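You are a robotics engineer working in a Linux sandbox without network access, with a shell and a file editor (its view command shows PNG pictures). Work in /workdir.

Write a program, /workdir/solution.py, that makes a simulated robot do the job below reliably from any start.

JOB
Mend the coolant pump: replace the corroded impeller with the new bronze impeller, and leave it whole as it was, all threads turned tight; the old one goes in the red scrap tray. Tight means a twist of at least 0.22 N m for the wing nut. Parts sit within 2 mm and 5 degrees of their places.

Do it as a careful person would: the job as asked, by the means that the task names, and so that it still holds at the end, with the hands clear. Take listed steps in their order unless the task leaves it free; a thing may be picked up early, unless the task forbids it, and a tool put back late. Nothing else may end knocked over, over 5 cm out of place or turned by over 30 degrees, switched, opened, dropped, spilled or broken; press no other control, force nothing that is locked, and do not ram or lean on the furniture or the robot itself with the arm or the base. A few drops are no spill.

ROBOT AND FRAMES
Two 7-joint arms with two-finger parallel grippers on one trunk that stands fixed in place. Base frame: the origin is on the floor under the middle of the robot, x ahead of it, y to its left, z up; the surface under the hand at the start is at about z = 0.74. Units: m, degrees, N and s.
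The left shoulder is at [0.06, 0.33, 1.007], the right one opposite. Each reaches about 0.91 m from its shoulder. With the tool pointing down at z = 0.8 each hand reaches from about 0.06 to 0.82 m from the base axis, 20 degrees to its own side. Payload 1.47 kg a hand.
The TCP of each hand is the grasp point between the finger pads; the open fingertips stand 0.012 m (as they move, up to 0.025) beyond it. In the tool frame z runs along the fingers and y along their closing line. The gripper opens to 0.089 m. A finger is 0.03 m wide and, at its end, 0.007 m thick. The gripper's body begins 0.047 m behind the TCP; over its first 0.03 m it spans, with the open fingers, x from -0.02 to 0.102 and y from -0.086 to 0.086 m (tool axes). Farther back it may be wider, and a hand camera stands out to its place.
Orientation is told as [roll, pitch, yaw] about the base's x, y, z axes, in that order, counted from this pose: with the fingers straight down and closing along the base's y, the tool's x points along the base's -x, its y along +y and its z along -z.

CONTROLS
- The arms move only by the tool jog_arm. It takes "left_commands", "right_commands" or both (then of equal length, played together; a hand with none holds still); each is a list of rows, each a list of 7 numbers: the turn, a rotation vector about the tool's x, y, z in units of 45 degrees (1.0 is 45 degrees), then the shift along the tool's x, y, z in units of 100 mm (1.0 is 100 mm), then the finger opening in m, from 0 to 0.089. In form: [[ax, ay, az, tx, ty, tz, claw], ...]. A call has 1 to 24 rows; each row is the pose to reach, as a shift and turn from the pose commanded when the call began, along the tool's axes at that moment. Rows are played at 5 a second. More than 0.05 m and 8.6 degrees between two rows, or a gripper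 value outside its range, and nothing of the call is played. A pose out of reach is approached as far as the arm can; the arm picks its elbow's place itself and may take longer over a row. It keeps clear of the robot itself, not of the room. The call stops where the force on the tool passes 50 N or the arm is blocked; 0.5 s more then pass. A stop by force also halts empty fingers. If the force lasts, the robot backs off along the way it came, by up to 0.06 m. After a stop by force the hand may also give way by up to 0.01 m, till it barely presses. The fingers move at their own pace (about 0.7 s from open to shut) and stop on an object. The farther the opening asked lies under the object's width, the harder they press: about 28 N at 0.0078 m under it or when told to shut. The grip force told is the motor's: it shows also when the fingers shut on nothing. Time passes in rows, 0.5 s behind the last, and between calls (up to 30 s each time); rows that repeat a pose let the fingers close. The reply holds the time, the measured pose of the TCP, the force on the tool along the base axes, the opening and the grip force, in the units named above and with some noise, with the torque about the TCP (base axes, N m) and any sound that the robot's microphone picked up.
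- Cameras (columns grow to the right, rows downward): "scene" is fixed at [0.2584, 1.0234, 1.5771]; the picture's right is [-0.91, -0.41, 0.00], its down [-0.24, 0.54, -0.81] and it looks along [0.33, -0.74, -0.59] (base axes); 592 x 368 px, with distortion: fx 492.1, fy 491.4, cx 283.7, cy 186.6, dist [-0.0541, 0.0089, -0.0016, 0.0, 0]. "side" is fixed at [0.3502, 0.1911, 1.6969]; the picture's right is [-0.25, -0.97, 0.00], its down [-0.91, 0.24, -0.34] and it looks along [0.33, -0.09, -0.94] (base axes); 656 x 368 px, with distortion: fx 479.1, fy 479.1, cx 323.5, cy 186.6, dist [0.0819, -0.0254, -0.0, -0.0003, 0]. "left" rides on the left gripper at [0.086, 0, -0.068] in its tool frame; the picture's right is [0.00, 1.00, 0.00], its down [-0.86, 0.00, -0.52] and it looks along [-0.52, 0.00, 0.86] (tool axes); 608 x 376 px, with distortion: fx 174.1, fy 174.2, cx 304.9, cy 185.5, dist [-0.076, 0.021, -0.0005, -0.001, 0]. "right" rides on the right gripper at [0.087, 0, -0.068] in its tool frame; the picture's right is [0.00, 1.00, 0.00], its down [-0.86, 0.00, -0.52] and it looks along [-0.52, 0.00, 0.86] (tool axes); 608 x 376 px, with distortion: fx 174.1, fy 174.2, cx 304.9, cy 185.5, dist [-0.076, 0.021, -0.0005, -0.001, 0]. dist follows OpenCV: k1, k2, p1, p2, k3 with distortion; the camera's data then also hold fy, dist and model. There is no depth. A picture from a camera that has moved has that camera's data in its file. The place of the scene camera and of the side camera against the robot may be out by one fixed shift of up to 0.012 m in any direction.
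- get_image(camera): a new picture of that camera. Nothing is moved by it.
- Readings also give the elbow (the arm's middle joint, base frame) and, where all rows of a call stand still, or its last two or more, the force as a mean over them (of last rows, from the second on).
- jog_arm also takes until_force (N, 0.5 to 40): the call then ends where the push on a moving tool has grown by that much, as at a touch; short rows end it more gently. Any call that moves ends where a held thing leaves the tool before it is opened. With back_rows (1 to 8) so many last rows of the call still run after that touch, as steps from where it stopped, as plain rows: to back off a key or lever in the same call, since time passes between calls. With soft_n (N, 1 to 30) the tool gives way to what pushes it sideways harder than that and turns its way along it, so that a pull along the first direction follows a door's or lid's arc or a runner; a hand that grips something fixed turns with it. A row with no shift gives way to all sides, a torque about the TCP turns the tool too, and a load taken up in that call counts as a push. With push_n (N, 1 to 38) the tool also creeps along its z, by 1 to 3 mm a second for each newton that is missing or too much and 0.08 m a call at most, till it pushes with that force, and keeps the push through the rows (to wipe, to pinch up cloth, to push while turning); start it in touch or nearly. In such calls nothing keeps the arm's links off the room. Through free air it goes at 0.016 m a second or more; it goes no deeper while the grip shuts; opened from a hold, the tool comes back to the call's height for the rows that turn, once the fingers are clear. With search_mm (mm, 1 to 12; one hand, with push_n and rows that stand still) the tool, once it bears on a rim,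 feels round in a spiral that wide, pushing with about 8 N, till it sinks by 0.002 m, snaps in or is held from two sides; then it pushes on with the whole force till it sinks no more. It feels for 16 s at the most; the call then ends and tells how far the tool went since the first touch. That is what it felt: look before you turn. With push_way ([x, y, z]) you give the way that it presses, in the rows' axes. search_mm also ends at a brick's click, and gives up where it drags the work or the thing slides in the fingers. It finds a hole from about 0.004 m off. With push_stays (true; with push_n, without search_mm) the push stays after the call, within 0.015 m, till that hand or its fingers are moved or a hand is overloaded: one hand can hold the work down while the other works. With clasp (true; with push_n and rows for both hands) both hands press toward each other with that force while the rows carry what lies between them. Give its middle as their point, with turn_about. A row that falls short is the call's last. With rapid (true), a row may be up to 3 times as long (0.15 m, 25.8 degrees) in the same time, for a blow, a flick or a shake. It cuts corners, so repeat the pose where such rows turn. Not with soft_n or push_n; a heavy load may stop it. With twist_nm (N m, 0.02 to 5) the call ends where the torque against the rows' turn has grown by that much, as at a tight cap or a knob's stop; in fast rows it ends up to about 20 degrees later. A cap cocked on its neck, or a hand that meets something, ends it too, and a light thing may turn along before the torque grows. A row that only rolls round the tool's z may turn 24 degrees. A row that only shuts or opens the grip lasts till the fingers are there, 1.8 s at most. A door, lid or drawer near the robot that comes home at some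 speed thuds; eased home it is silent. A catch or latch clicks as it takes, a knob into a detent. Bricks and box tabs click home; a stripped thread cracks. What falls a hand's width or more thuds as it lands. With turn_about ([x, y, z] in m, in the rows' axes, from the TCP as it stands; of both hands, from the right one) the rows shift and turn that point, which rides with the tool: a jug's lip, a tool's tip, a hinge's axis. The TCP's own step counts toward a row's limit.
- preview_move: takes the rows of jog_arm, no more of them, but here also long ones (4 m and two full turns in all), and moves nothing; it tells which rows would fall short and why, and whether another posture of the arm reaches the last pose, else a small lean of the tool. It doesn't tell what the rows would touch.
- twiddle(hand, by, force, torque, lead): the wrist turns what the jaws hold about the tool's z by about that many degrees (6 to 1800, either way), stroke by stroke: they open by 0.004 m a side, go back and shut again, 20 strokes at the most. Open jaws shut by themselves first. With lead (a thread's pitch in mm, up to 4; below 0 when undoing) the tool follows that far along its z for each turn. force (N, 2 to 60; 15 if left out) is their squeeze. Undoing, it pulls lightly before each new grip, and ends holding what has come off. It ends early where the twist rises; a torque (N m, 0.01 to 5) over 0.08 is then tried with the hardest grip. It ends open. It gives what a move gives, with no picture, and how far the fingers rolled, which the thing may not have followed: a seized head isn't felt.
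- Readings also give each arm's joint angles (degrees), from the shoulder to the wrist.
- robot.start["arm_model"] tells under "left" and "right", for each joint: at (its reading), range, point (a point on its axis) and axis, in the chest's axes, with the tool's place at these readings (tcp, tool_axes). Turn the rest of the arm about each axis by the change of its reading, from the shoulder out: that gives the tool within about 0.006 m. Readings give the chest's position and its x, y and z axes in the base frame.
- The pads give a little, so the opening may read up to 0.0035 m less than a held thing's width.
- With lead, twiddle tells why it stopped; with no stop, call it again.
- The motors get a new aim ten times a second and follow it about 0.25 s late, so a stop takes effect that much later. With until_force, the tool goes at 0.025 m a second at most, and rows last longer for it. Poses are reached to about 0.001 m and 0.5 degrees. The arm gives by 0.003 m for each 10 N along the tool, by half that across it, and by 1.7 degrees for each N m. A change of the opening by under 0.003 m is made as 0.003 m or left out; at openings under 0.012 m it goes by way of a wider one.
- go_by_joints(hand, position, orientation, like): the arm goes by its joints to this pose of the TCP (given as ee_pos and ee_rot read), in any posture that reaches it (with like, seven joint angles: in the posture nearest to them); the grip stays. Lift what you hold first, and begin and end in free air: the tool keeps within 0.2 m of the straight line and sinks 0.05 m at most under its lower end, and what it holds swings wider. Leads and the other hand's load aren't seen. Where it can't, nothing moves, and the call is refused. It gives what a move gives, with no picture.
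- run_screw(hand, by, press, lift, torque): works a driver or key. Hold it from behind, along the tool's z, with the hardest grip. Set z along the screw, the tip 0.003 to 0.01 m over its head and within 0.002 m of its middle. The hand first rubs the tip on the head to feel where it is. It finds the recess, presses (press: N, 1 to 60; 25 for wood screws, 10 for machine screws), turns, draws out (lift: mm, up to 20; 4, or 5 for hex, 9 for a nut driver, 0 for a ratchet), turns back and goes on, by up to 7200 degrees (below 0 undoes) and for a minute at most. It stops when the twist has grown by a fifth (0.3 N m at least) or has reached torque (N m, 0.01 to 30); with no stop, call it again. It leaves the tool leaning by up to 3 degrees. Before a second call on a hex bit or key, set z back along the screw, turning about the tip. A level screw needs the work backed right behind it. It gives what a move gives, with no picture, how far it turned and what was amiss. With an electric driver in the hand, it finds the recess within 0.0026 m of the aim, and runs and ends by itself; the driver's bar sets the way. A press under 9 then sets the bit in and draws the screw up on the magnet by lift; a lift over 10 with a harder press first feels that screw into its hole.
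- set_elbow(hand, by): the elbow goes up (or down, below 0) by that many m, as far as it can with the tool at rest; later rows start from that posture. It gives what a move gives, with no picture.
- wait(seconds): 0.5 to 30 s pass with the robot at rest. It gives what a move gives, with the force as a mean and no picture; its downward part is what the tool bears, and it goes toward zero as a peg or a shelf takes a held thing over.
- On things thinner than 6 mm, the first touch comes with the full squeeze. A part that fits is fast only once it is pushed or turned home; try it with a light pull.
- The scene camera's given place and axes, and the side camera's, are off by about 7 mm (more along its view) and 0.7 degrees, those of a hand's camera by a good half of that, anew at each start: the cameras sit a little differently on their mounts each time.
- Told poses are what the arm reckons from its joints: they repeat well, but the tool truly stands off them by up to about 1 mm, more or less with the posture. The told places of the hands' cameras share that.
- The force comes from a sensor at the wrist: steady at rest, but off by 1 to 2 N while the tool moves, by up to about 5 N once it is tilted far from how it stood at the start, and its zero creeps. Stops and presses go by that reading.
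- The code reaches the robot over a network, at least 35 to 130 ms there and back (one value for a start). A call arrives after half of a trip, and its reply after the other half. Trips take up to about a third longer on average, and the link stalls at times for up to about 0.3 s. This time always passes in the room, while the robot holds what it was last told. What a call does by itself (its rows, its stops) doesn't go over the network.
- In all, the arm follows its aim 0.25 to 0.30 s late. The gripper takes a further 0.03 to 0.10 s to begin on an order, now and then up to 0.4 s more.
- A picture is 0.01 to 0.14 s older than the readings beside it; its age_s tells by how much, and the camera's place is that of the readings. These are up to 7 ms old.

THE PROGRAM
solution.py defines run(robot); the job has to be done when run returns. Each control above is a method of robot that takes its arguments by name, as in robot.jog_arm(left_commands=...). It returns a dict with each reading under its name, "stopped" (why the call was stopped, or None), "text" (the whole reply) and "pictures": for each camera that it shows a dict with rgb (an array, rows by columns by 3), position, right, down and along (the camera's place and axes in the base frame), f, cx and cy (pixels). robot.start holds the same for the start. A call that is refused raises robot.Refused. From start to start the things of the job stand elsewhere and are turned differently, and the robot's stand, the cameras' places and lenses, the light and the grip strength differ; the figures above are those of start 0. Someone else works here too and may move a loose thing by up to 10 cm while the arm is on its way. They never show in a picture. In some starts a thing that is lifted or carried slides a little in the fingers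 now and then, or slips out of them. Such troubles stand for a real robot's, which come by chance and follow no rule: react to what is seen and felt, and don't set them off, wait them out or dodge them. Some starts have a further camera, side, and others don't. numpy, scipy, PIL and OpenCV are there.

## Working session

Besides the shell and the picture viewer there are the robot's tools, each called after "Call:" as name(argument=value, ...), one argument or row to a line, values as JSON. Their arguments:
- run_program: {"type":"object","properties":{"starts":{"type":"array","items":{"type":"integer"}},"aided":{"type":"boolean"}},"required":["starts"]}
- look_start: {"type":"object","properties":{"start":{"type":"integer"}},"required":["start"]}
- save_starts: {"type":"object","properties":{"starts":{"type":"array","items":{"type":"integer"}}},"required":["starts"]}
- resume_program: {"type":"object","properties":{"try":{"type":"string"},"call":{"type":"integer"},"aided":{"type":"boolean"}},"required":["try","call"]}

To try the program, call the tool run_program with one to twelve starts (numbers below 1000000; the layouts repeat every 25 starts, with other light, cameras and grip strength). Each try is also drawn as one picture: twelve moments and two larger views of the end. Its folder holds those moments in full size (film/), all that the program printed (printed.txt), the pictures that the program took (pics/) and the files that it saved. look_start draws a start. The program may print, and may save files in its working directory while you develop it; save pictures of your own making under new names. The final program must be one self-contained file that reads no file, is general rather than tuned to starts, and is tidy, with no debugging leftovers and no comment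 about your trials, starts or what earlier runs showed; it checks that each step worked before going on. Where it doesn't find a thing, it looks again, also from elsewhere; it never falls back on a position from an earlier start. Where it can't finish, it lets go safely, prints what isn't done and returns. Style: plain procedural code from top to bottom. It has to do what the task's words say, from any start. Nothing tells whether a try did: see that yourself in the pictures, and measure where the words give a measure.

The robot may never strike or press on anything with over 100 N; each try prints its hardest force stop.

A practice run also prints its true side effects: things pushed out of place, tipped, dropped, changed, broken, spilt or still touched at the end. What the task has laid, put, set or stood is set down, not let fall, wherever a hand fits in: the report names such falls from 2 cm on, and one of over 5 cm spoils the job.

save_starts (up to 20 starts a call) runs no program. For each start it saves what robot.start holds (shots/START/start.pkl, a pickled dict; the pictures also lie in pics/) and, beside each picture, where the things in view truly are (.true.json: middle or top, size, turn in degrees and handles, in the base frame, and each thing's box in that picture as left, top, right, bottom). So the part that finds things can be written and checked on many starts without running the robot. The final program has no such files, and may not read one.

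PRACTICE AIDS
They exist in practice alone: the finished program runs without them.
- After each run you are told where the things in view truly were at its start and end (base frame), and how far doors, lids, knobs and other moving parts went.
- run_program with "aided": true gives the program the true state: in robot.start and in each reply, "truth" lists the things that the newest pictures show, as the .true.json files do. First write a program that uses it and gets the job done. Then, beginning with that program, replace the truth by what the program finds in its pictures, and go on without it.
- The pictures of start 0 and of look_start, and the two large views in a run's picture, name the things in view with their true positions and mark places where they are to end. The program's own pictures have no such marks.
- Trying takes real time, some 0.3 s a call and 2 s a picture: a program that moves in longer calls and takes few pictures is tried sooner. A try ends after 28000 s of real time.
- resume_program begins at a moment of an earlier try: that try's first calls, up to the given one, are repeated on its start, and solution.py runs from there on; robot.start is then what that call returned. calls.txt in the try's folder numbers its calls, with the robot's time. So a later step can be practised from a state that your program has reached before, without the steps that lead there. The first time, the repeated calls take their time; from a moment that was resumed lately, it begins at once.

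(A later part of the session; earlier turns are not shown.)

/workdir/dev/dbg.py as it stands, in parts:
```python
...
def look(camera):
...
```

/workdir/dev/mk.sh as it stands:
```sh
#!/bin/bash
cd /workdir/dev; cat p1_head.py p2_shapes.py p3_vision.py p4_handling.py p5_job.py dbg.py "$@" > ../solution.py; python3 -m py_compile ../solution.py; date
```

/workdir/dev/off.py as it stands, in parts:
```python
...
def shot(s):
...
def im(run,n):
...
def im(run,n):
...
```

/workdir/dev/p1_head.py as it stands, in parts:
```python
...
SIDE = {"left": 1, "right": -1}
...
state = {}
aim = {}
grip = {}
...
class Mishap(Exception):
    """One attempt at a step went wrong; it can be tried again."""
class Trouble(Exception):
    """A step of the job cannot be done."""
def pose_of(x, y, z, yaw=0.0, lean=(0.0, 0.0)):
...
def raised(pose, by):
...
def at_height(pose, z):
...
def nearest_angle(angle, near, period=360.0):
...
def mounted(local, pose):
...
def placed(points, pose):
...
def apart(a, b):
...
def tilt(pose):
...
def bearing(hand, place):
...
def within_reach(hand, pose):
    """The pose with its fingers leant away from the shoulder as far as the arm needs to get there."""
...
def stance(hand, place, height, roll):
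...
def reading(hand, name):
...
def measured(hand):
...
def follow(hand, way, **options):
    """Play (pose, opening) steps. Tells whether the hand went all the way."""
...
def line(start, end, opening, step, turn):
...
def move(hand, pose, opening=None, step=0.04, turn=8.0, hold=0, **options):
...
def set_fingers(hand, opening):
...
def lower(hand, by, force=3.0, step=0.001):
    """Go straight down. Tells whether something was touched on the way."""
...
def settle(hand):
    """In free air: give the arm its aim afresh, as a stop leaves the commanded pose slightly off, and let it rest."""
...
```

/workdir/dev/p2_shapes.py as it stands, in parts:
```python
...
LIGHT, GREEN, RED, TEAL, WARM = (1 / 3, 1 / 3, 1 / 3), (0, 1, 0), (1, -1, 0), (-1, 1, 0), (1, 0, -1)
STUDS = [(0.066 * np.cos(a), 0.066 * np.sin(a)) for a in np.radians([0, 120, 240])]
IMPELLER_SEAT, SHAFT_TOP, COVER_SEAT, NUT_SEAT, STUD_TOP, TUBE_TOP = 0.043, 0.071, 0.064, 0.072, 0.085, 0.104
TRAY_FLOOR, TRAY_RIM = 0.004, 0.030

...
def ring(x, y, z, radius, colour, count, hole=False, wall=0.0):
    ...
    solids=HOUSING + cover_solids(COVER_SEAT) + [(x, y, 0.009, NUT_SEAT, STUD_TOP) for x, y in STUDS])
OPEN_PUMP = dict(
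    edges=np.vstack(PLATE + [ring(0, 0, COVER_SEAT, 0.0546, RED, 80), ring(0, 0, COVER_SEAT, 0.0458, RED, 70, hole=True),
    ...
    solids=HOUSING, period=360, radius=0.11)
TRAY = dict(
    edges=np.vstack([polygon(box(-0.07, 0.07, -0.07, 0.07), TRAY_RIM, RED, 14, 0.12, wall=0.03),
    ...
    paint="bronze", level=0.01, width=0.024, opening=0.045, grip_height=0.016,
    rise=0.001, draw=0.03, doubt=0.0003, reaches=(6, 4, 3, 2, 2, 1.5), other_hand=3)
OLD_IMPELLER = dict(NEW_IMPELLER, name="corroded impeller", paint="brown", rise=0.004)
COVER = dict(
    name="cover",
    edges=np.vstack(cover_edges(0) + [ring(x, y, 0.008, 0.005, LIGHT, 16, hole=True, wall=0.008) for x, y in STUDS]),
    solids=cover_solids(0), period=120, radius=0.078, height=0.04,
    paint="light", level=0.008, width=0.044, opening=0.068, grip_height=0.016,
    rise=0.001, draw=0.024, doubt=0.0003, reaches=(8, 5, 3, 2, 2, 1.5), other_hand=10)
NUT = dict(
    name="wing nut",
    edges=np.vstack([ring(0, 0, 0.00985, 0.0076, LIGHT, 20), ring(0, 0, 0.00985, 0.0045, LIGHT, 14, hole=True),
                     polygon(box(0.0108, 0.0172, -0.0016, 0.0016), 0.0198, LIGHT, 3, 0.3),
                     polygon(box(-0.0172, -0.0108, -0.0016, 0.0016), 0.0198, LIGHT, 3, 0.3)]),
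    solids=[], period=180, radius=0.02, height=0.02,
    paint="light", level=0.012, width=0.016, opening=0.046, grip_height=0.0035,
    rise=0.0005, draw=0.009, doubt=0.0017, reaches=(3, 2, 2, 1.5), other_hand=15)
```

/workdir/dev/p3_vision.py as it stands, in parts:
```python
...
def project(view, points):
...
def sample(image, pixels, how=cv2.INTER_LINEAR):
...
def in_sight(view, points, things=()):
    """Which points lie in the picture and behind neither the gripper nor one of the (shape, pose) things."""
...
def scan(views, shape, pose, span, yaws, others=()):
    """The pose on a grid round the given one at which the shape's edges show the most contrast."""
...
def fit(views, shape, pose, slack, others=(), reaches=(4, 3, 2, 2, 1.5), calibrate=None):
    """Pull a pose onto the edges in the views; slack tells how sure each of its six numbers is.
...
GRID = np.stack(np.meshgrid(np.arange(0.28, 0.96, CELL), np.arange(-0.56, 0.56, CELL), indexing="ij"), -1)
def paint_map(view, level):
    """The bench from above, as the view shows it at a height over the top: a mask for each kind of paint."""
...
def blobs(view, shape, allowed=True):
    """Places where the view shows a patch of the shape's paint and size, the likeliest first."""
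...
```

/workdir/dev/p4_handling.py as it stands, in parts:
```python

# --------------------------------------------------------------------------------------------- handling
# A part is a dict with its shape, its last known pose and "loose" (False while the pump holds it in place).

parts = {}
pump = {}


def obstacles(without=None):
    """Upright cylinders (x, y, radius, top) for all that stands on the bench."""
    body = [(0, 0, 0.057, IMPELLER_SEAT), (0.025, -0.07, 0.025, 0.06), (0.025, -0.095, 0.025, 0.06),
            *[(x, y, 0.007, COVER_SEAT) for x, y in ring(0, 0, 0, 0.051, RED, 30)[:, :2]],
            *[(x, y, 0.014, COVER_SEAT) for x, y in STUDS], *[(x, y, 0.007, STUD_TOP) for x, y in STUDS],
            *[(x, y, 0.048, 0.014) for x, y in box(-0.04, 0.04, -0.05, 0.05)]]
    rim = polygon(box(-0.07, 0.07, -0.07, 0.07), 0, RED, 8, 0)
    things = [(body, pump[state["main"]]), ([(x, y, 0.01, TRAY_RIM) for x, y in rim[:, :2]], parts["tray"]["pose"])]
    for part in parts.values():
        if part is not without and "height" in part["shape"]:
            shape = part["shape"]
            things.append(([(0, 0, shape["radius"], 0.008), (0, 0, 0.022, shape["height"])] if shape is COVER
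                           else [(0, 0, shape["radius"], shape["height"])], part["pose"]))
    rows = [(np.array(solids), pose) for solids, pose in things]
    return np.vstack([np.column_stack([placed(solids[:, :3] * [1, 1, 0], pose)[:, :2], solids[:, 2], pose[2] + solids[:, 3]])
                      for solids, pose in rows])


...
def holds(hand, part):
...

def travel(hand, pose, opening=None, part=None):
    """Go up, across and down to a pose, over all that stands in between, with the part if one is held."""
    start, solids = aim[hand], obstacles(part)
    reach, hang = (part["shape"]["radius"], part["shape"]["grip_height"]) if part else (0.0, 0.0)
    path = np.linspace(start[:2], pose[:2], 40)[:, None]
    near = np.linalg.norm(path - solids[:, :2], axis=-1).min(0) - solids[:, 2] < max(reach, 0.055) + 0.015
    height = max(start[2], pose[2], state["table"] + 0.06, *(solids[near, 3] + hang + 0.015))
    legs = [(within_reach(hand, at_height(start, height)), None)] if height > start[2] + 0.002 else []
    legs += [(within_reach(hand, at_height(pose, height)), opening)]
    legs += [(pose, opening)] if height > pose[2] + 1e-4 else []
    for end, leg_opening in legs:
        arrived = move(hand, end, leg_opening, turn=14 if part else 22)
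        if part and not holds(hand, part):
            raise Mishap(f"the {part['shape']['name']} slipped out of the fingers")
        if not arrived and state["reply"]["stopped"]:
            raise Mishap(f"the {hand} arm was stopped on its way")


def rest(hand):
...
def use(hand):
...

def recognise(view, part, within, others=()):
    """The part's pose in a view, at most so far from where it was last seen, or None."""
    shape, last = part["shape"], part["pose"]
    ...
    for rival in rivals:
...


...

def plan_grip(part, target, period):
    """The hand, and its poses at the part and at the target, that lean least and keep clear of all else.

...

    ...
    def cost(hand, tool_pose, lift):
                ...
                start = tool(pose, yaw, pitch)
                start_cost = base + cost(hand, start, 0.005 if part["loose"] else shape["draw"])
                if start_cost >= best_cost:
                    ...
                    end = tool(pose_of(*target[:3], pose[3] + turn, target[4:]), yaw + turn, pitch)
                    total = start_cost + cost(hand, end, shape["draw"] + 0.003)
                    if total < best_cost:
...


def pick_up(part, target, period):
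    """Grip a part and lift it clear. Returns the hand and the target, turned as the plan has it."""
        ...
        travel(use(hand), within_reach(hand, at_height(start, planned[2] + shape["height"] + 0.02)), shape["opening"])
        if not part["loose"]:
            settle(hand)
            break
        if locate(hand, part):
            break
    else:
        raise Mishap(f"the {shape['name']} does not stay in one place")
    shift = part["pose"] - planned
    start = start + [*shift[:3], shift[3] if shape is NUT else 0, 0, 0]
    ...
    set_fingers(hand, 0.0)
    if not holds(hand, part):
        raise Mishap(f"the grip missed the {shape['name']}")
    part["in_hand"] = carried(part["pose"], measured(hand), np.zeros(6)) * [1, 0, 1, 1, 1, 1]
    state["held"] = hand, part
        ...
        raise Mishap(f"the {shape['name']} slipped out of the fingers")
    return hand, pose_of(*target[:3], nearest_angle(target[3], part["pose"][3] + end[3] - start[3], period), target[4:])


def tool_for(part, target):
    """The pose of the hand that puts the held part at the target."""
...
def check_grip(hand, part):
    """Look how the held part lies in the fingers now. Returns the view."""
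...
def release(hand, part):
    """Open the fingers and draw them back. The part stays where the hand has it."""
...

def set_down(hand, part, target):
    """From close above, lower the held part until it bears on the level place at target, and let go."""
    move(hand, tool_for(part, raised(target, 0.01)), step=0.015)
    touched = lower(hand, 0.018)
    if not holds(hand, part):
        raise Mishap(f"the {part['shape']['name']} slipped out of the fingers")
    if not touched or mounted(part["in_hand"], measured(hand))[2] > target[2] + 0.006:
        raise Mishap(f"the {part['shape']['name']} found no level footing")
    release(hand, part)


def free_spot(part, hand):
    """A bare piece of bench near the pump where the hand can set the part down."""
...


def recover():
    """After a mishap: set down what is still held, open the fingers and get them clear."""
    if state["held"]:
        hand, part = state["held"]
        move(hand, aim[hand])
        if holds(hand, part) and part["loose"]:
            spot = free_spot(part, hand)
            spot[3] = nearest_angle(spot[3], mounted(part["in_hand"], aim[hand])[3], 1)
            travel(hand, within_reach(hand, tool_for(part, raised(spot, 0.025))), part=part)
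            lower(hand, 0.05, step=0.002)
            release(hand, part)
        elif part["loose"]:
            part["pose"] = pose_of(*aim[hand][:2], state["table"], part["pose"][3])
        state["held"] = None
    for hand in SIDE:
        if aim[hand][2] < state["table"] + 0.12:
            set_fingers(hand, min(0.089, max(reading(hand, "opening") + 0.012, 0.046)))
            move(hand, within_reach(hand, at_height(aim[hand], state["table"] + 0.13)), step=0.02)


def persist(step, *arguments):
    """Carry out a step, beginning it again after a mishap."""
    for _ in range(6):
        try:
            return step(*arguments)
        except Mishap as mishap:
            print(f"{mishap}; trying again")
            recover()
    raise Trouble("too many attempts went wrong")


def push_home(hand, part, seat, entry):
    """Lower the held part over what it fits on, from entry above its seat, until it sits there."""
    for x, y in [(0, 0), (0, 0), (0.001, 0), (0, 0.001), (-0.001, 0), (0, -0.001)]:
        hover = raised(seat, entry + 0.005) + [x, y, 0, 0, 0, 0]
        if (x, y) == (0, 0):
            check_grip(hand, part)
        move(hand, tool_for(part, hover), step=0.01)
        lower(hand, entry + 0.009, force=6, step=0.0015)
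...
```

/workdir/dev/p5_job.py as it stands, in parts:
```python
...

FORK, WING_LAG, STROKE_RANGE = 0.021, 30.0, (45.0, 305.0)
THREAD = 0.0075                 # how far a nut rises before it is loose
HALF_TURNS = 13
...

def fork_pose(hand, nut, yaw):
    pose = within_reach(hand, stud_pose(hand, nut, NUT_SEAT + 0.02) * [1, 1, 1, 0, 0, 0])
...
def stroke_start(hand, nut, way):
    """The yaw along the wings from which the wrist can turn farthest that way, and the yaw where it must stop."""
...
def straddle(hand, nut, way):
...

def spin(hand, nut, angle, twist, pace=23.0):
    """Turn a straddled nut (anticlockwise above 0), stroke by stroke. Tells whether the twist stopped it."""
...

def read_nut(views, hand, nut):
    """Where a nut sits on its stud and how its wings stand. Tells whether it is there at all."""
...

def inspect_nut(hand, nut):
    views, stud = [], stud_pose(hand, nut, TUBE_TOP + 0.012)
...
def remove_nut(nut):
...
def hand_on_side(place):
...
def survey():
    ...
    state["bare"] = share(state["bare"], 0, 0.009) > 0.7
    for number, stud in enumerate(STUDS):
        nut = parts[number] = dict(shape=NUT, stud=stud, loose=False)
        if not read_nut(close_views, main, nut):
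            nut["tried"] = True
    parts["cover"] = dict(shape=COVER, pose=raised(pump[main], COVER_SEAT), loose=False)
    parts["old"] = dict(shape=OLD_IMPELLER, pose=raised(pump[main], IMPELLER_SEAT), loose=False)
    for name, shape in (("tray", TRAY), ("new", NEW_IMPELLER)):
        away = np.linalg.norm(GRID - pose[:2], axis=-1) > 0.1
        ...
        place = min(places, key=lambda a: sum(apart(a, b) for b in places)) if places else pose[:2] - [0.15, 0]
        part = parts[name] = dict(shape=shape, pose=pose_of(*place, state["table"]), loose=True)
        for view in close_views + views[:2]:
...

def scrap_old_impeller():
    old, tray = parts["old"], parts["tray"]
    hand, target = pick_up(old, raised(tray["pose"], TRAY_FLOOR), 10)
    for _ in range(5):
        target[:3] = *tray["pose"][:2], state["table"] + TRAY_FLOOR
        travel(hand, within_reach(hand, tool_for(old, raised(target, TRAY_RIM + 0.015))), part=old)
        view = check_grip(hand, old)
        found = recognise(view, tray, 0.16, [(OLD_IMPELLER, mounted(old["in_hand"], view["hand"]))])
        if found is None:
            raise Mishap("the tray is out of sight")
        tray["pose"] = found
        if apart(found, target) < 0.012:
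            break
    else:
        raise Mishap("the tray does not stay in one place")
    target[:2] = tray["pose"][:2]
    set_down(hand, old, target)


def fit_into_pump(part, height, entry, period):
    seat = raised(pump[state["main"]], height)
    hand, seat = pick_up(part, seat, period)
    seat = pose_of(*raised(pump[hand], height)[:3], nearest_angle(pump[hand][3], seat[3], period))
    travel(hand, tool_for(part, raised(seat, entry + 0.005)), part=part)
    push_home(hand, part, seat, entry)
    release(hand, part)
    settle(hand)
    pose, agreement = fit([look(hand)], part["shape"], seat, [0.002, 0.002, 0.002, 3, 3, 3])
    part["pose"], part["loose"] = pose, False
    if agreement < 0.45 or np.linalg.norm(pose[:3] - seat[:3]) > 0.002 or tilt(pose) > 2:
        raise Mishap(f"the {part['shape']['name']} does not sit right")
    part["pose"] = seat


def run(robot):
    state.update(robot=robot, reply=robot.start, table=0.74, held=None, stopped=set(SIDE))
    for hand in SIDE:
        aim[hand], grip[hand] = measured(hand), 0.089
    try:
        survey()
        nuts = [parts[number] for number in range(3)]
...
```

View /workdir/runs/018_start21/film.png

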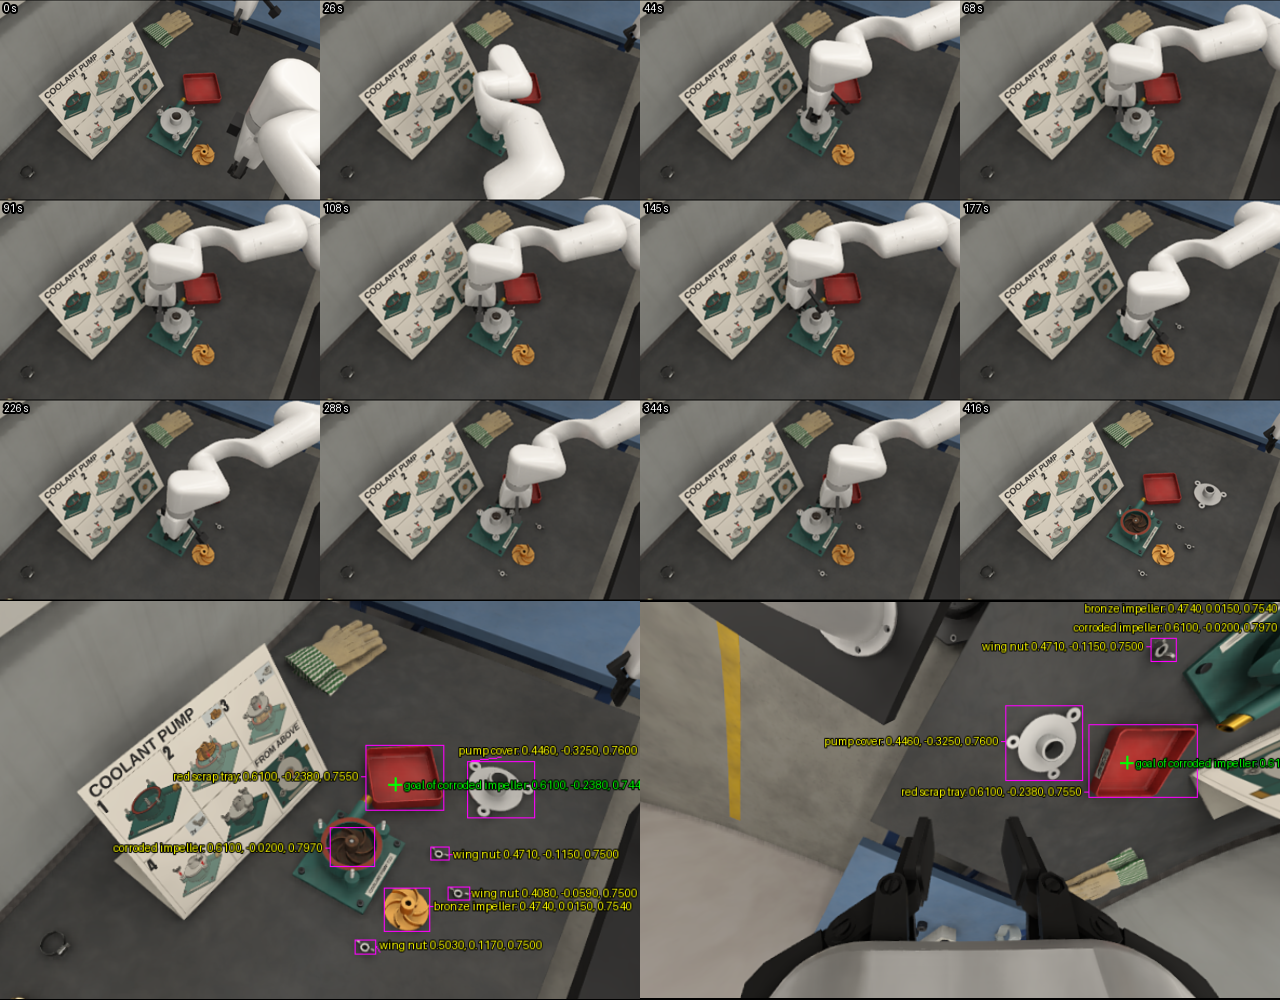

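```bash
cd /workdir/dev && mkdir -p bak1 && cp p?_*.py bak1/ && python3 - <<'EOF'
import re
def sub(f, a, b, n=1):
    s = open(f).read(); assert s.count(a) >= 1, (f, a); open(f, 'w').write(s.replace(a, b) if n == 0 else s.replace(a, b, n))
def cut(f, start, end, new):
    s = open(f).read(); i = s.index(start); j = s.index(end, i) if end else len(s); open(f, 'w').write(s[:i] + new + s[j:])

# shapes: seats
cut('p2_shapes.py', 'OPEN_PUMP = dict(', 'TRAY = dict(', '')
sub('p2_shapes.py', 'TRAY_FLOOR, TRAY_RIM = 0.004, 0.030', 'PLATE_TOP, TRAY_FLOOR, TRAY_RIM = 0.008, 0.004, 0.030\nTHREAD, HALF_TURNS = 0.0075, 12         # how far a wing nut rises and turns before it is loose')
sub('p2_shapes.py', 'rise=0.001, draw=0.03, doubt', 'seat=IMPELLER_SEAT, entry=SHAFT_TOP - IMPELLER_SEAT, rise=0.001, doubt')
sub('p2_shapes.py', 'rise=0.001, draw=0.024, doubt', 'seat=COVER_SEAT, entry=STUD_TOP - COVER_SEAT, rise=0.001, doubt')
sub('p2_shapes.py', 'rise=0.0005, draw=0.009, doubt', 'seat=NUT_SEAT + THREAD, entry=STUD_TOP - NUT_SEAT - THREAD, rise=0.0005, doubt')

f = 'p4_handling.py'
sub(f, '''# A part is a dict with its shape, its last known pose and "loose" (False while the pump holds it in place).''',
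'''# A part is a dict with its shape, its last known pose, its axis in the pump, "loose" (False while it is on
# its shaft or studs) and "fallen" (True from a slip until it is found again).''')
sub(f, '''def obstacles(without=None):''', '''def seat_of(hand, part):
    return mounted(pose_of(*part["axis"], part["shape"]["seat"]), pump[hand])


def obstacles(without=None):''')
sub(f, '''def travel(hand,''', '''def confirm_hold(hand, part):
    if not holds(hand, part):
        raise Mishap(f"the {part['shape']['name']} slipped out of the fingers")


def travel(hand,''')
sub(f, '''        arrived = move(hand, end, leg_opening, turn=14 if part else 22)
        if part and not holds(hand, part):
            raise Mishap(f"the {part['shape']['name']} slipped out of the fingers")
''', '''        arrived = move(hand, end, step=0.025, turn=14) if part else move(hand, end, leg_opening, turn=22)
        if part:
            confirm_hold(hand, part)
''')
cut(f, 'def recognise(', 'def plan_grip(', '''def yaw_steps(shape):
    return np.arange(-shape["period"] / 2, shape["period"] / 2, np.clip(0.25 / shape["radius"], 3, 10))


def is_another(part, pose):
    """Whether a look-alike of the part is known to be at that pose."""
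    return any(other is not part and other["shape"]["edges"] is part["shape"]["edges"]
               and apart(other["pose"], pose) < 0.7 * part["shape"]["radius"] for other in parts.values())


def recognise(view, part, within, others=()):
    """The part's pose in a view: as it was last seen, else on the bench at most so far from there, else None."""
    shape, last = part["shape"], part["pose"]
    places = blobs(view, shape, np.linalg.norm(GRID - last[:2], axis=-1) < within)
    for guess in [last, *[pose_of(*place, state["table"], last[3]) for place in places]]:
        pose = scan([view], shape, guess, max(0.016, 0.4 * shape["radius"]), yaw_steps(shape), others)
        pose, agreement = fit([view], shape, pose, [0.01, 0.01, shape["rise"], 5, 0.3, 0.3], others)
        if agreement > 0.55 and not is_another(part, pose):
            return pose
    return None


def locate(hand, part):
    """Find a loose part from where the hand is, else from places round about. Tells whether it had kept its place."""
    last, table = part["pose"], state["table"]
    inward = (pump[hand][:2] + [-0.15, 0] - last[:2]) / 3
    lookouts = [((0, 0), 0.14, 30), ((0, 0), 0.14, 150), ((0, 0), 0.14, 270), (inward, 0.22, 30), (2 * inward, 0.22, 180)]
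    for lookout in [None, *lookouts]:
        if lookout:
            travel(hand, stance(hand, last[:2] + lookout[0], table + lookout[1], lookout[2]))
        settle(hand)
        pose = recognise(look(hand), part, 0.16 if not lookout or lookout[1] < 0.2 else 1.0)
        if pose is not None:
            part["pose"] = pose
            return not lookout and apart(pose, last) < 0.012 and abs(pose[3] - last[3]) < 8
    raise Trouble(f"the {part['shape']['name']} is nowhere to be seen")


def look_round(hand, place):
    """Three views of a place from just above what stands there."""
    solids = obstacles()
    near = np.linalg.norm(solids[:, :2] - place[:2], axis=1) - solids[:, 2] < 0.075
    height = max([state["table"] + 0.05, *solids[near, 3]]) + 0.015
    views = []
    for roll in (60, 175, 290):
        travel(hand, stance(hand, place, height, roll), 0.08)
        settle(hand)
        views.append(look(hand))
    return views


def find_fallen(hand, part):
    """Look where a part has come to rest: on its shaft or studs, or on what lies below where it slipped."""
    shape, last, seat = part["shape"], part["pose"], seat_of(hand, part)
    views, guesses, levels = look_round(use(hand), last), [], [0]
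    if apart(last, seat) < 0.03:
        guesses += [scan(views, shape, raised(seat, rise), 0, yaw_steps(shape))
                    for rise in np.arange(0, shape["entry"] + 0.002, 0.004)]
    if apart(last, pump[hand]) < 0.15:
        levels += [PLATE_TOP, COVER_SEAT, NUT_SEAT, STUD_TOP]
    guesses += [scan(views, shape, pose_of(*last[:2], state["table"] + level, last[3]), 0.03, yaw_steps(shape))
                for level in levels]
    fits = [fit(views, shape, guess, [0.005, 0.005, 0.005, 5, 8, 8], reaches=(6, 4, 3, 2, 2, 1.5)) for guess in guesses]
    pose, agreement = max(fits, key=lambda result: result[1] - is_another(part, result[0]))
    if agreement > 0.45 and not is_another(part, pose):
        part["pose"] = pose
        part["loose"] = apart(pose, seat) > 0.003 or not -0.003 < pose[2] - seat[2] < shape["entry"] - 0.001
    else:
        part["pose"] = pose_of(*last[:2], state["table"], last[3])
        locate(hand, part)
    part["fallen"] = False


''')
sub(f, 'shape["draw"])', 'shape["entry"] + 0.003)')
sub(f, 'cost(hand, end, shape["draw"] + 0.003)', 'cost(hand, end, shape["entry"] + 0.006)')
cut(f, '''    if not part["loose"]:
        if not move(hand, raised(start, shape["draw"])''', '''    return hand, pose_of(*target''', '''    if not part["loose"]:
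        if not move(hand, raised(start, shape["entry"] + 0.003), step=0.003, until_force=15) and holds(hand, part):
            raise Mishap(f"the {shape['name']} does not come off")
    part["loose"] = True
    confirm_hold(hand, part)
    move(hand, within_reach(hand, raised(start, 0.035)), step=0.02)
    confirm_hold(hand, part)
''')
sub(f, '''    if not holds(hand, part):
        raise Mishap(f"the {shape['name']} slipped out of the fingers")
    view = look(hand)''', '''    confirm_hold(hand, part)
    view = look(hand)''')
cut(f, 'def set_down(', 'def free_spot(', '''def set_down(hand, part, target):
    """From close above, lower the held part until it bears on the level place at target, and let go."""
    touched = not move(hand, tool_for(part, raised(target, 0.008)), step=0.005, until_force=6) or lower(hand, 0.02)
    confirm_hold(hand, part)
    if not touched or mounted(part["in_hand"], measured(hand))[2] > target[2] + 0.006:
        state["bare"] &= np.linalg.norm(GRID - target[:2], axis=-1) > 0.04
        raise Mishap(f"the {part['shape']['name']} found no level footing")
    release(hand, part)


''')
cut(f, 'def recover(', 'def push_home(', '''def recover():
    """After a mishap: set down what is still held, open the fingers and get them clear."""
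    if state["held"]:
        hand, part = state["held"]
        move(hand, aim[hand], hold=1)
        if holds(hand, part) and part["loose"]:
            spot = free_spot(part, hand)
            spot[3] = mounted(part["in_hand"], aim[hand])[3] + bearing(hand, spot) - bearing(hand, aim[hand])
            travel(hand, within_reach(hand, tool_for(part, raised(spot, HOVER))), part=part)
            check_grip(hand, part)
            lower(hand, HOVER + 0.02, step=0.002)
            confirm_hold(hand, part)
            release(hand, part)
        elif not holds(hand, part):
            part.update(pose=at_height(mounted(part["in_hand"], aim[hand]), state["table"]), loose=True, fallen=hand)
        state["held"] = None
    for hand in SIDE:
        if aim[hand][2] < state["table"] + 0.12:
            set_fingers(hand, min(0.089, max(reading(hand, "opening") + 0.012, 0.046)))
            move(hand, within_reach(hand, at_height(aim[hand], state["table"] + 0.13)), step=0.02)


def persist(step, *arguments):
    """Carry out a step, beginning it again after a mishap."""
    for attempt in range(10):
        try:
            if attempt:
                recover()
            for part in parts.values():
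                if part.get("fallen"):
                    find_fallen(part["fallen"], part)
            return step(*arguments)
        except (Mishap, state["robot"].Refused) as mishap:
            print(f"{mishap}; trying again")
    raise Trouble("too many attempts went wrong")


''')
cut(f, 'def push_home(', None, '''def push_home(hand, part, seat):
    """Carry the held part over its shaft or studs and lower it until it sits there."""
    entry = part["shape"]["entry"]
    travel(hand, tool_for(part, raised(seat, entry + 0.008)), part=part)
    for x, y in [(0, 0), (0, 0), (0.001, 0), (0, 0.001), (-0.001, 0), (0, -0.001)]:
        hover = raised(seat, entry + 0.005) + [x, y, 0, 0, 0, 0]
        if (x, y) == (0, 0):
            check_grip(hand, part)
        move(hand, tool_for(part, hover), step=0.01)
        lower(hand, entry + 0.009, force=6, step=0.0015)
        confirm_hold(hand, part)
        if mounted(part["in_hand"], measured(hand))[2] < seat[2] + 0.0035:
            return
        move(hand, at_height(aim[hand], tool_for(part, hover)[2]), step=0.005)
        settle(hand)
    raise Mishap(f"the {part['shape']['name']} does not go home")
''')
sub(f, 'parts = {}\npump = {}\n', 'HOVER = 0.035                   # height at which a part is brought over the place where it is to stand\n\nparts = {}\npump = {}\n')

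f = 'p5_job.py'
cut(f, 'FORK, WING_LAG', 'def fork_pose(', '''FORK, STROKE_RANGE = 0.021, (45.0, 305.0)
WING_LAG, PINCH_LAG = 30.0, 21.0        # how far the forked and the shut fingers turn before they meet the wings
OVERRUN = 12.0                          # how far a brisk stroke carries a nut on after the twist has stopped it
TIGHT = 0.4                             # the twist that a nut has to bear, well over the 0.22 N m asked for


def stud_pose(hand, nut, height):
    return mounted(pose_of(*nut["axis"], height, np.degrees(np.arctan2(nut["axis"][1], nut["axis"][0]))), pump[hand])


''')
cut(f, 'def spin(', 'def read_nut(', '''def spin(hand, nut, angle, twist):
    """Turn a straddled nut (anticlockwise above 0), stroke by stroke, and let go. Tells whether the twist stopped it."""
    way, goal, free = int(np.sign(angle)), nut["pose"][3] + angle, True
    while free and way * (goal - nut["pose"][3]) > 3:
        start, limit = stroke_start(hand, nut, way)
        by = way * min(way * (goal - nut["pose"][3]), way * (limit - start) - WING_LAG, 180)
        begin, end = fork_pose(hand, nut, start), fork_pose(hand, nut, start + by + way * WING_LAG)
        steps = [(aim[hand], NUT["opening"])] + line(aim[hand], begin, NUT["opening"], 0.04, 23.0)
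        steps += [(begin, FORK)] + line(begin, end, FORK, 0.04, 23.0)
        free = follow(hand, steps, rapid=True, twist_nm=twist)
        turned = way * (aim[hand][3] - start) - WING_LAG + (0 if free else OVERRUN)
        nut["pose"][3] += way * np.clip(turned, 0, 180) * (grip[hand] == FORK)
    move(hand, aim[hand] - [0, 0, 0, way * 15, 0, 0])
    set_fingers(hand, NUT["opening"])
    return not free


''')
cut(f, 'def inspect_nut(', '# ------', '''def remove_nut(number):
    nut = parts[number]
    if not nut["loose"]:
        hand = use(state["main"])
        if nut["doubtful"] and not read_nut(look_round(hand, nut["pose"]), hand, nut):
            nut["fallen"] = hand
            raise Mishap("a wing nut is not on its stud")
        left = (seat_of(hand, nut)[2] - nut["pose"][2]) / THREAD if nut["doubtful"] else 1
        half_turns = np.clip(round(left * HALF_TURNS), 1, HALF_TURNS) + 1
        nut["doubtful"] = True
        straddle(hand, nut, 1)
        lined_up = (bearing(hand, nut["pose"]) + SIDE[hand] * 40 - nut["pose"][3]) % 180
        if spin(hand, nut, 180 * (half_turns - (lined_up > 120)) + lined_up, 1.2):
            raise Mishap("a wing nut turns too hard")
        nut["pose"][2] = seat_of(hand, nut)[2]
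    park(number)


def park(name):
    part = parts[name]
    hand, spot = pick_up(part, free_spot(part, state["main"]), 10)
    travel(hand, tool_for(part, raised(spot, HOVER)), part=part)
    check_grip(hand, part)
    set_down(hand, part, spot)


def refit_nut(number):
    nut = parts[number]
    if not nut["loose"]:
        remove_nut(number)
    hand, seat = pick_up(nut, stud_pose(state["main"], nut, NUT["seat"]), 10)
    seat[:3] = seat_of(hand, nut)[:3]
    push_home(hand, nut, seat)
    release(hand, nut)
    nut["pose"], nut["loose"] = pose_of(*seat[:3], nut["pose"][3]), False
    hand = use(state["main"])
    straddle(hand, nut, -1)
    if spin(hand, nut, -180 * (HALF_TURNS - 1), 0.3):
        raise Mishap("a wing nut binds on its thread")
    if not spin(hand, nut, -180 * 4, 0.1):
        raise Mishap("a wing nut does not take its thread")
    nut["pose"][2] = pump[hand][2] + NUT_SEAT


def tighten(number):
    """Shut the fingers on a nut, so that its twist can be felt, and turn on in small steps until it is tight."""
    hand, nut = use(state["main"]), parts[number]
    straddle(hand, nut, -1)
    start, limit = stroke_start(hand, nut, -1)
    zero = reading(hand, "ft_torque")[2]
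    set_fingers(hand, 0.0)
    gripped, twist = holds(hand, nut), 0.0
    while gripped and twist < TIGHT and aim[hand][3] > max(limit - 10, start - 110):
        move(hand, fork_pose(hand, nut, min(aim[hand][3] - 4, start - 12)), hold=1)
        twist = reading(hand, "ft_torque")[2] - zero
    nut["pose"][3] += (aim[hand][3] + PINCH_LAG - start) * gripped
    set_fingers(hand, NUT["opening"])
    if not gripped:
        read_nut(look_round(hand, nut["pose"]), hand, nut)
        raise Mishap("the grip missed a wing nut")
    if twist < TIGHT:
        spin(hand, nut, -180 * 4, 0.1)
        raise Mishap("a wing nut is not tight yet")


''')
cut(f, '''    for number, stud in enumerate(STUDS):''', '''    for name, shape in (("tray"''', '''    for number, stud in enumerate(STUDS):
        nut = parts[number] = dict(shape=NUT, axis=stud, loose=False)
        nut["doubtful"] = not read_nut(close_views, main, nut)
    parts["cover"] = dict(shape=COVER, axis=(0, 0), pose=raised(pump[main], COVER_SEAT), loose=False)
    parts["old"] = dict(shape=OLD_IMPELLER, axis=(0, 0), pose=raised(pump[main], IMPELLER_SEAT), loose=False)
''')
sub(f, 'dict(shape=shape, pose=pose_of(*place, state["table"]), loose=True)', 'dict(shape=shape, axis=(0, 0), pose=pose_of(*place, state["table"]), loose=True)')
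cut(f, 'def scrap_old_impeller(', None, '''def scrap_old_impeller():
    old, tray = parts["old"], parts["tray"]
    if tray.pop("lost", False):
        locate(use(hand_on_side(tray["pose"])), tray)
    hand, target = pick_up(old, raised(tray["pose"], TRAY_FLOOR), 10)
    for _ in range(5):
        target[:3] = *tray["pose"][:2], state["table"] + TRAY_FLOOR
        travel(hand, within_reach(hand, tool_for(old, raised(target, TRAY_RIM + 0.012))), part=old)
        view = check_grip(hand, old)
        found = recognise(view, tray, 0.16, [(OLD_IMPELLER, mounted(old["in_hand"], view["hand"]))])
        if found is None:
            tray["lost"] = True
            raise Mishap("the tray is out of sight")
        tray["pose"] = found
        if apart(found, target) < 0.012:
            break
    else:
        raise Mishap("the tray does not stay in one place")
    target[:2] = tray["pose"][:2]
    set_down(hand, old, target)
    locate(hand, tray)
    if apart(tray["pose"], old["pose"]) > 0.015:
        locate(hand, old)
    if apart(tray["pose"], old["pose"]) > 0.04:
        raise Mishap("the corroded impeller is not in the tray")


def fit_into_pump(name, period):
    part = parts[name]
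    hand, planned = pick_up(part, seat_of(state["main"], part), period)
    seat = seat_of(hand, part)
    seat[3] = nearest_angle(seat[3], planned[3], period)
    push_home(hand, part, seat)
    release(hand, part)
    settle(hand)
    pose, agreement = fit([look(hand)], part["shape"], seat, [0.002, 0.002, 0.002, 3, 3, 3])
    if agreement < 0.45 or np.linalg.norm(pose[:3] - seat[:3]) > 0.002 or tilt(pose) > 2:
        part["fallen"] = hand
        raise Mishap(f"the {part['shape']['name']} does not sit right")
    part["pose"], part["loose"] = seat, False


def run(robot):
    state.update(robot=robot, reply=robot.start, table=0.74, held=None, stopped=set(SIDE))
    for hand in SIDE:
        aim[hand], grip[hand] = measured(hand), 0.089
    nuts = range(len(STUDS))
    to_do = [("find the pump", survey),
             *[("take the wing nuts off", remove_nut, number) for number in nuts],
             ("lift the cover off", park, "cover"),
             ("put the corroded impeller in the scrap tray", scrap_old_impeller),
             ("fit the bronze impeller", fit_into_pump, "new", 60),
             ("put the cover back", fit_into_pump, "cover", 360),
             *[("screw the wing nuts on", refit_nut, number) for number in nuts],
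             *[("tighten the wing nuts", tighten, number) for number in [*nuts, *nuts]]]
    try:
        while to_do:
            persist(*to_do[0][1:])
            to_do.pop(0)
        print("The pump is mended.")
    except Trouble as trouble:
        print(f"Stopped because {trouble}. Not done:", "; ".join(dict.fromkeys(step[0] for step in to_do)))
    for _ in range(3):
        try:
            recover()
            for hand in SIDE:
                rest(hand)
            break
        except (Mishap, robot.Refused) as mishap:
            print(mishap)
''')
EOF
grep -n "draw\|\"stud\"\|HALF_TURNS\|THREAD" p?_*.py
```

```text
p2_shapes.py:12:THREAD, HALF_TURNS = 0.0075, 12         # how far a wing nut rises and turns before it is loose
p2_shapes.py:88:    seat=NUT_SEAT + THREAD, entry=STUD_TOP - NUT_SEAT - THREAD, rise=0.0005, doubt=0.0017, reaches=(3, 2, 2, 1.5), other_hand=15)
p4_handling.py:258:    """Open the fingers and draw them back. The part stays where the hand has it."""
p5_job.py:58:             for rise in (0, THREAD / 2, THREAD)]
p5_job.py:72:        left = (seat_of(hand, nut)[2] - nut["pose"][2]) / THREAD if nut["doubtful"] else 1
p5_job.py:73:        half_turns = np.clip(round(left * HALF_TURNS), 1, HALF_TURNS) + 1
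p5_job.py:102:    if spin(hand, nut, -180 * (HALF_TURNS - 1), 0.3):
```

```bash
cd /workdir/dev && cat > ed.py <<'EOF'
def sub(f, a, b, n=1):
    s = open(f).read(); assert s.count(a) >= 1, (f, a); open(f, 'w').write(s.replace(a, b) if n == 0 else s.replace(a, b, n))
def cut(f, start, end, new):
    s = open(f).read(); i = s.index(start); j = s.index(end, i) if end else len(s); open(f, 'w').write(s[:i] + new + s[j:])
P1,P2,P3,P4,P5='p1_head.py p2_shapes.py p3_vision.py p4_handling.py p5_job.py'.split()
EOF
cat > t.py <<'EOF'
exec(open('off.py').read())
for run in sorted(glob.glob1('/workdir/runs','01[78]_*')):
    out=[]
    for n in range(40):
        try: v=im(run,n)
        except Exception as e: continue
        for t in v['truth'] or []:
            if t['name'] in ('bronze impeller','corroded impeller'):
                c=np.array(t['centre']); pose=pose_of(c[0],c[1],c[2]-0.014)
                if t['name'][0]=='c' and abs(c[2]-0.797)<0.002 and n<13: continue
                if t['name'][0]=='b' and abs(c[2]-0.797)<0.002 and n>18: continue
                P=placed(ring(0,0,0.008,0.028,RED,40)[:,:3],pose); ok=in_sight(v,P)
                if ok.sum()<20: continue
                col=np.median(sample(v['image'],project(v,P[ok])[None])[0],0)
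                m=paint_map(v,0.01); d=np.linalg.norm(GRID-c[:2],axis=-1)<0.035
                out.append('%s%d:%s r/b%.1f'%(t['name'][0],n,col.astype(int),col[0]/max(col[2],1)))
    print(run,' | '.join(out[::2]))
EOF
python3 t.py
```

```text
017_start0 b0:[113  71  31] r/b3.6 | b2:[135  87  38] r/b3.6 | b6:[164 111  53] r/b3.1
017_start12 
017_start4 b0:[135  91  43] r/b3.1 | b2:[199 146  71] r/b2.8 | b4:[137  96  44] r/b3.1 | b6:[227 163  77] r/b2.9 | b8:[162 122  74] r/b2.2
017_start5 b0:[124  88  43] r/b2.8 | b3:[122  78  36] r/b3.3 | b5:[122  79  38] r/b3.2 | b8:[118  77  34] r/b3.4
018_start0 b0:[105  70  35] r/b3.0 | b2:[141  91  37] r/b3.7 | b6:[125  78  32] r/b3.9 | b12:[97 54 15] r/b6.3 | b14:[123  81  34] r/b3.6 | b16:[122  84  35] r/b3.5 | c18:[62 44 34] r/b1.8 | c21:[51 37 29] r/b1.8 | c26:[67 49 36] r/b1.8
018_start12 b11:[98 53 20] r/b4.9 | c13:[33 20 14] r/b2.3 | b15:[125  77  32] r/b3.9 | b18:[154 145 135] r/b1.1 | c19:[52 36 25] r/b2.1 | c22:[45 29 18] r/b2.5 | c25:[54 38 28] r/b1.9
018_start21 b0:[250 194 104] r/b2.4 | b2:[137  82  60] r/b2.3 | b4:[254 201 108] r/b2.3 | b6:[146 108  54] r/b2.7 | b8:[253 218 128] r/b2.0 | b10:[136  81  32] r/b4.2
018_start4 b0:[129  81  33] r/b3.8 | b2:[197 146  71] r/b2.8 | b4:[128  86  39] r/b3.2 | b6:[232 165  78] r/b3.0 | b8:[151 103  48] r/b3.1 | b15:[138  91  39] r/b3.5 | b16:[150  96  42] r/b3.5 | b17:[109  65  49] r/b2.2 | c20:[67 50 38] r/b1.8 | c22:[61 46 34] r/b1.8 | c25:[53 35 25] r/b2.1
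018_start5 b0:[109  72  38] r/b2.9 | b3:[125  82  38] r/b3.3 | b5:[101  74  53] r/b1.9 | b8:[100  66  35] r/b2.8 | b14:[119  77  33] r/b3.5 | c15:[56 39 29] r/b1.9 | c16:[53 37 27] r/b1.9 | c17:[48 30 22] r/b2.2 | c18:[39 28 21] r/b1.8 | c23:[40 28 20] r/b1.9
018_start7 b0:[122  73  32] r/b3.8 | b3:[157 110  55] r/b2.9 | b5:[144  94  44] r/b3.2 | b8:[116  69  27] r/b4.2 | b15:[152 103  50] r/b3.0 | b17:[129  79  33] r/b3.8 | c20:[42 23 19] r/b2.2 | c27:[56 37 29] r/b1.9<string>:3: DeprecationWarning: glob.glob1 is deprecated and will be removed in Python 3.15. Use glob.glob and pass a directory to its root_dir argument instead.
/workdir/dev/t.py:2: DeprecationWarning: glob.glob1 is deprecated and will be removed in Python 3.15. Use glob.glob and pass a directory to its root_dir argument instead.
  for run in sorted(glob.glob1('/workdir/runs','01[78]_*')):
```

```bash
cd /workdir/dev && cat > t.py <<'EOF'
exec(open('off.py').read())
B=[];C=[]
for run in sorted(glob.glob1('/workdir/runs','01[78]_*')):
    for n in range(40):
        try: v=im(run,n)
        except Exception as e: continue
        for t in v['truth'] or []:
            if t['name'] in ('bronze impeller','corroded impeller'):
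                c=np.array(t['centre']); pose=pose_of(c[0],c[1],c[2]-0.014)
                if t['name'][0]=='c' and abs(c[2]-0.797)<0.002 and n<13: continue
                if t['name'][0]=='b' and abs(c[2]-0.797)<0.002 and n>17: continue
                m=paint_map(v,pose[2]-0.74+0.01); d=(np.linalg.norm(GRID-c[:2],axis=-1)<0.035)&m['seen']
                if d.sum()<120: continue
                (B if t['name'][0]=='b' else C).append((round(m['bronze'][d].mean(),2),round(m['brown'][d].mean(),2),run[4:],n))
print(sorted(B)[:25]); print(sorted(C)[::-1][:12]); print(sorted(C,key=lambda a:a[1])[:12])
for s in range(40):
    V,T=shot(s); c=np.array(T['bronze impeller']['centre']); o=[]
    for k,v in V.items():
        m=paint_map(v,0.01); d=(np.linalg.norm(GRID-c[:2],axis=-1)<0.035)&m['seen']
        if d.sum()>120: o.append(round(m['bronze'][d].mean(),2))
    print(s,[float(x) for x in o],end='; ')
EOF
python3 -W ignore t.py | sed 's/np.float64//g'
```

```text
[((0.33), (0.55), 'start5', 17), ((0.37), (0.62), 'start4', 17), ((0.41), (0.39), 'start12', 13), ((0.5), (0.03), 'start21', 8), ((0.52), (0.05), 'start21', 4), ((0.56), (0.34), 'start21', 2), ((0.62), (0.46), 'start4', 5), ((0.65), (0.47), 'start4', 5), ((0.65), (0.79), 'start0', 1), ((0.68), (0.42), 'start4', 3), ((0.68), (0.83), 'start5', 10), ((0.71), (0.46), 'start4', 8), ((0.74), (0.43), 'start4', 3), ((0.74), (0.57), 'start5', 5), ((0.75), (0.45), 'start4', 4), ((0.76), (0.49), 'start5', 8), ((0.76), (0.68), 'start0', 4), ((0.78), (0.02), 'start21', 0), ((0.79), (0.16), 'start7', 6), ((0.81), (0.47), 'start4', 8), ((0.81), (0.74), 'start0', 1), ((0.82), (0.31), 'start5', 0), ((0.82), (0.8), 'start12', 11), ((0.83), (0.66), 'start0', 8), ((0.83), (0.68), 'start0', 8)]
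[((0.05), (1.0), 'start12', 25), ((0.04), (1.0), 'start0', 13), ((0.04), (0.96), 'start0', 19), ((0.03), (0.99), 'start12', 19), ((0.03), (0.98), 'start7', 14), ((0.02), (0.99), 'start0', 21), ((0.01), (1.0), 'start7', 13), ((0.01), (1.0), 'start5', 13), ((0.01), (1.0), 'start12', 18), ((0.01), (0.98), 'start5', 19), ((0.01), (0.97), 'start0', 26), ((0.01), (0.97), 'start0', 18)]
[((0.0), (0.86), 'start4', 21), ((0.0), (0.87), 'start5', 24), ((0.01), (0.89), 'start7', 24), ((0.0), (0.93), 'start5', 17), ((0.0), (0.94), 'start7', 27), ((0.0), (0.95), 'start4', 24), ((0.04), (0.96), 'start0', 19), ((0.01), (0.96), 'start5', 15), ((0.01), (0.96), 'start5', 16), ((0.0), (0.96), 'start5', 23), ((0.01), (0.97), 'start0', 18), ((0.01), (0.97), 'start0', 26)]
0 [0.32, 0.65, 0.99, 0.84]; 1 [0.51, 0.92, 1.0, 0.99]; 2 [0.98, 0.65, 1.0, 0.99]; 3 [0.96, 0.89, 0.99, 0.98]; 4 [0.79, 1.0, 0.86]; 5 [0.6, 1.0, 0.95]; 6 [0.71, 0.8, 0.09, 0.86]; 7 [0.88, 0.69, 0.96, 0.99]; 8 [0.72, 0.93, 0.98, 0.45]; 9 [0.83, 0.87, 0.98, 0.93]; 10 [0.56, 0.96, 0.99]; 11 [0.93, 1.0, 1.0]; 12 [0.81, 0.98, 0.99]; 13 [0.8, 0.91, 0.99, 0.98]; 14 [0.6, 0.95, 0.99]; 15 [0.22, 0.93, 0.99, 0.95]; 16 [0.9, 0.68, 0.98, 0.91]; 17 [0.96, 0.86, 0.96, 0.41]; 18 [0.85, 0.98, 1.0, 0.96]; 19 [0.85, 1.0, 0.58]; 20 [0.83, 0.85, 1.0, 1.0]; 21 [0.87, 0.99, 0.99, 0.86]; 22 [0.95, 0.79, 1.0, 1.0]; 23 [0.87, 0.82, 1.0, 0.98]; 24 [0.93, 0.74, 1.0, 0.98]; 25 [0.79, 0.71, 0.94, 0.98]; 26 [0.98, 0.77, 0.98, 0.99]; 27 [0.93, 0.95, 0.98, 0.97]; 28 [0.82, 0.77, 1.0, 0.87]; 29 [0.89, 1.0, 1.0]; 30 [0.46, 0.99, 0.98]; 31 [0.6, 0.6, 0.89]; 32 [0.86, 0.54, 0.95, 0.87]; 33 [0.5, 0.89, 1.0, 0.95]; 34 [0.61, 0.98, 1.0, 0.26]; 35 [0.51, 0.83, 1.0, 0.86]; 36 [0.31, 0.56, 0.99, 0.99]; 37 [0.96, 0.96, 0.96]; 38 [0.81, 0.95, 1.0, 0.98]; 39 [0.8, 1.0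, 0.95]; 
```

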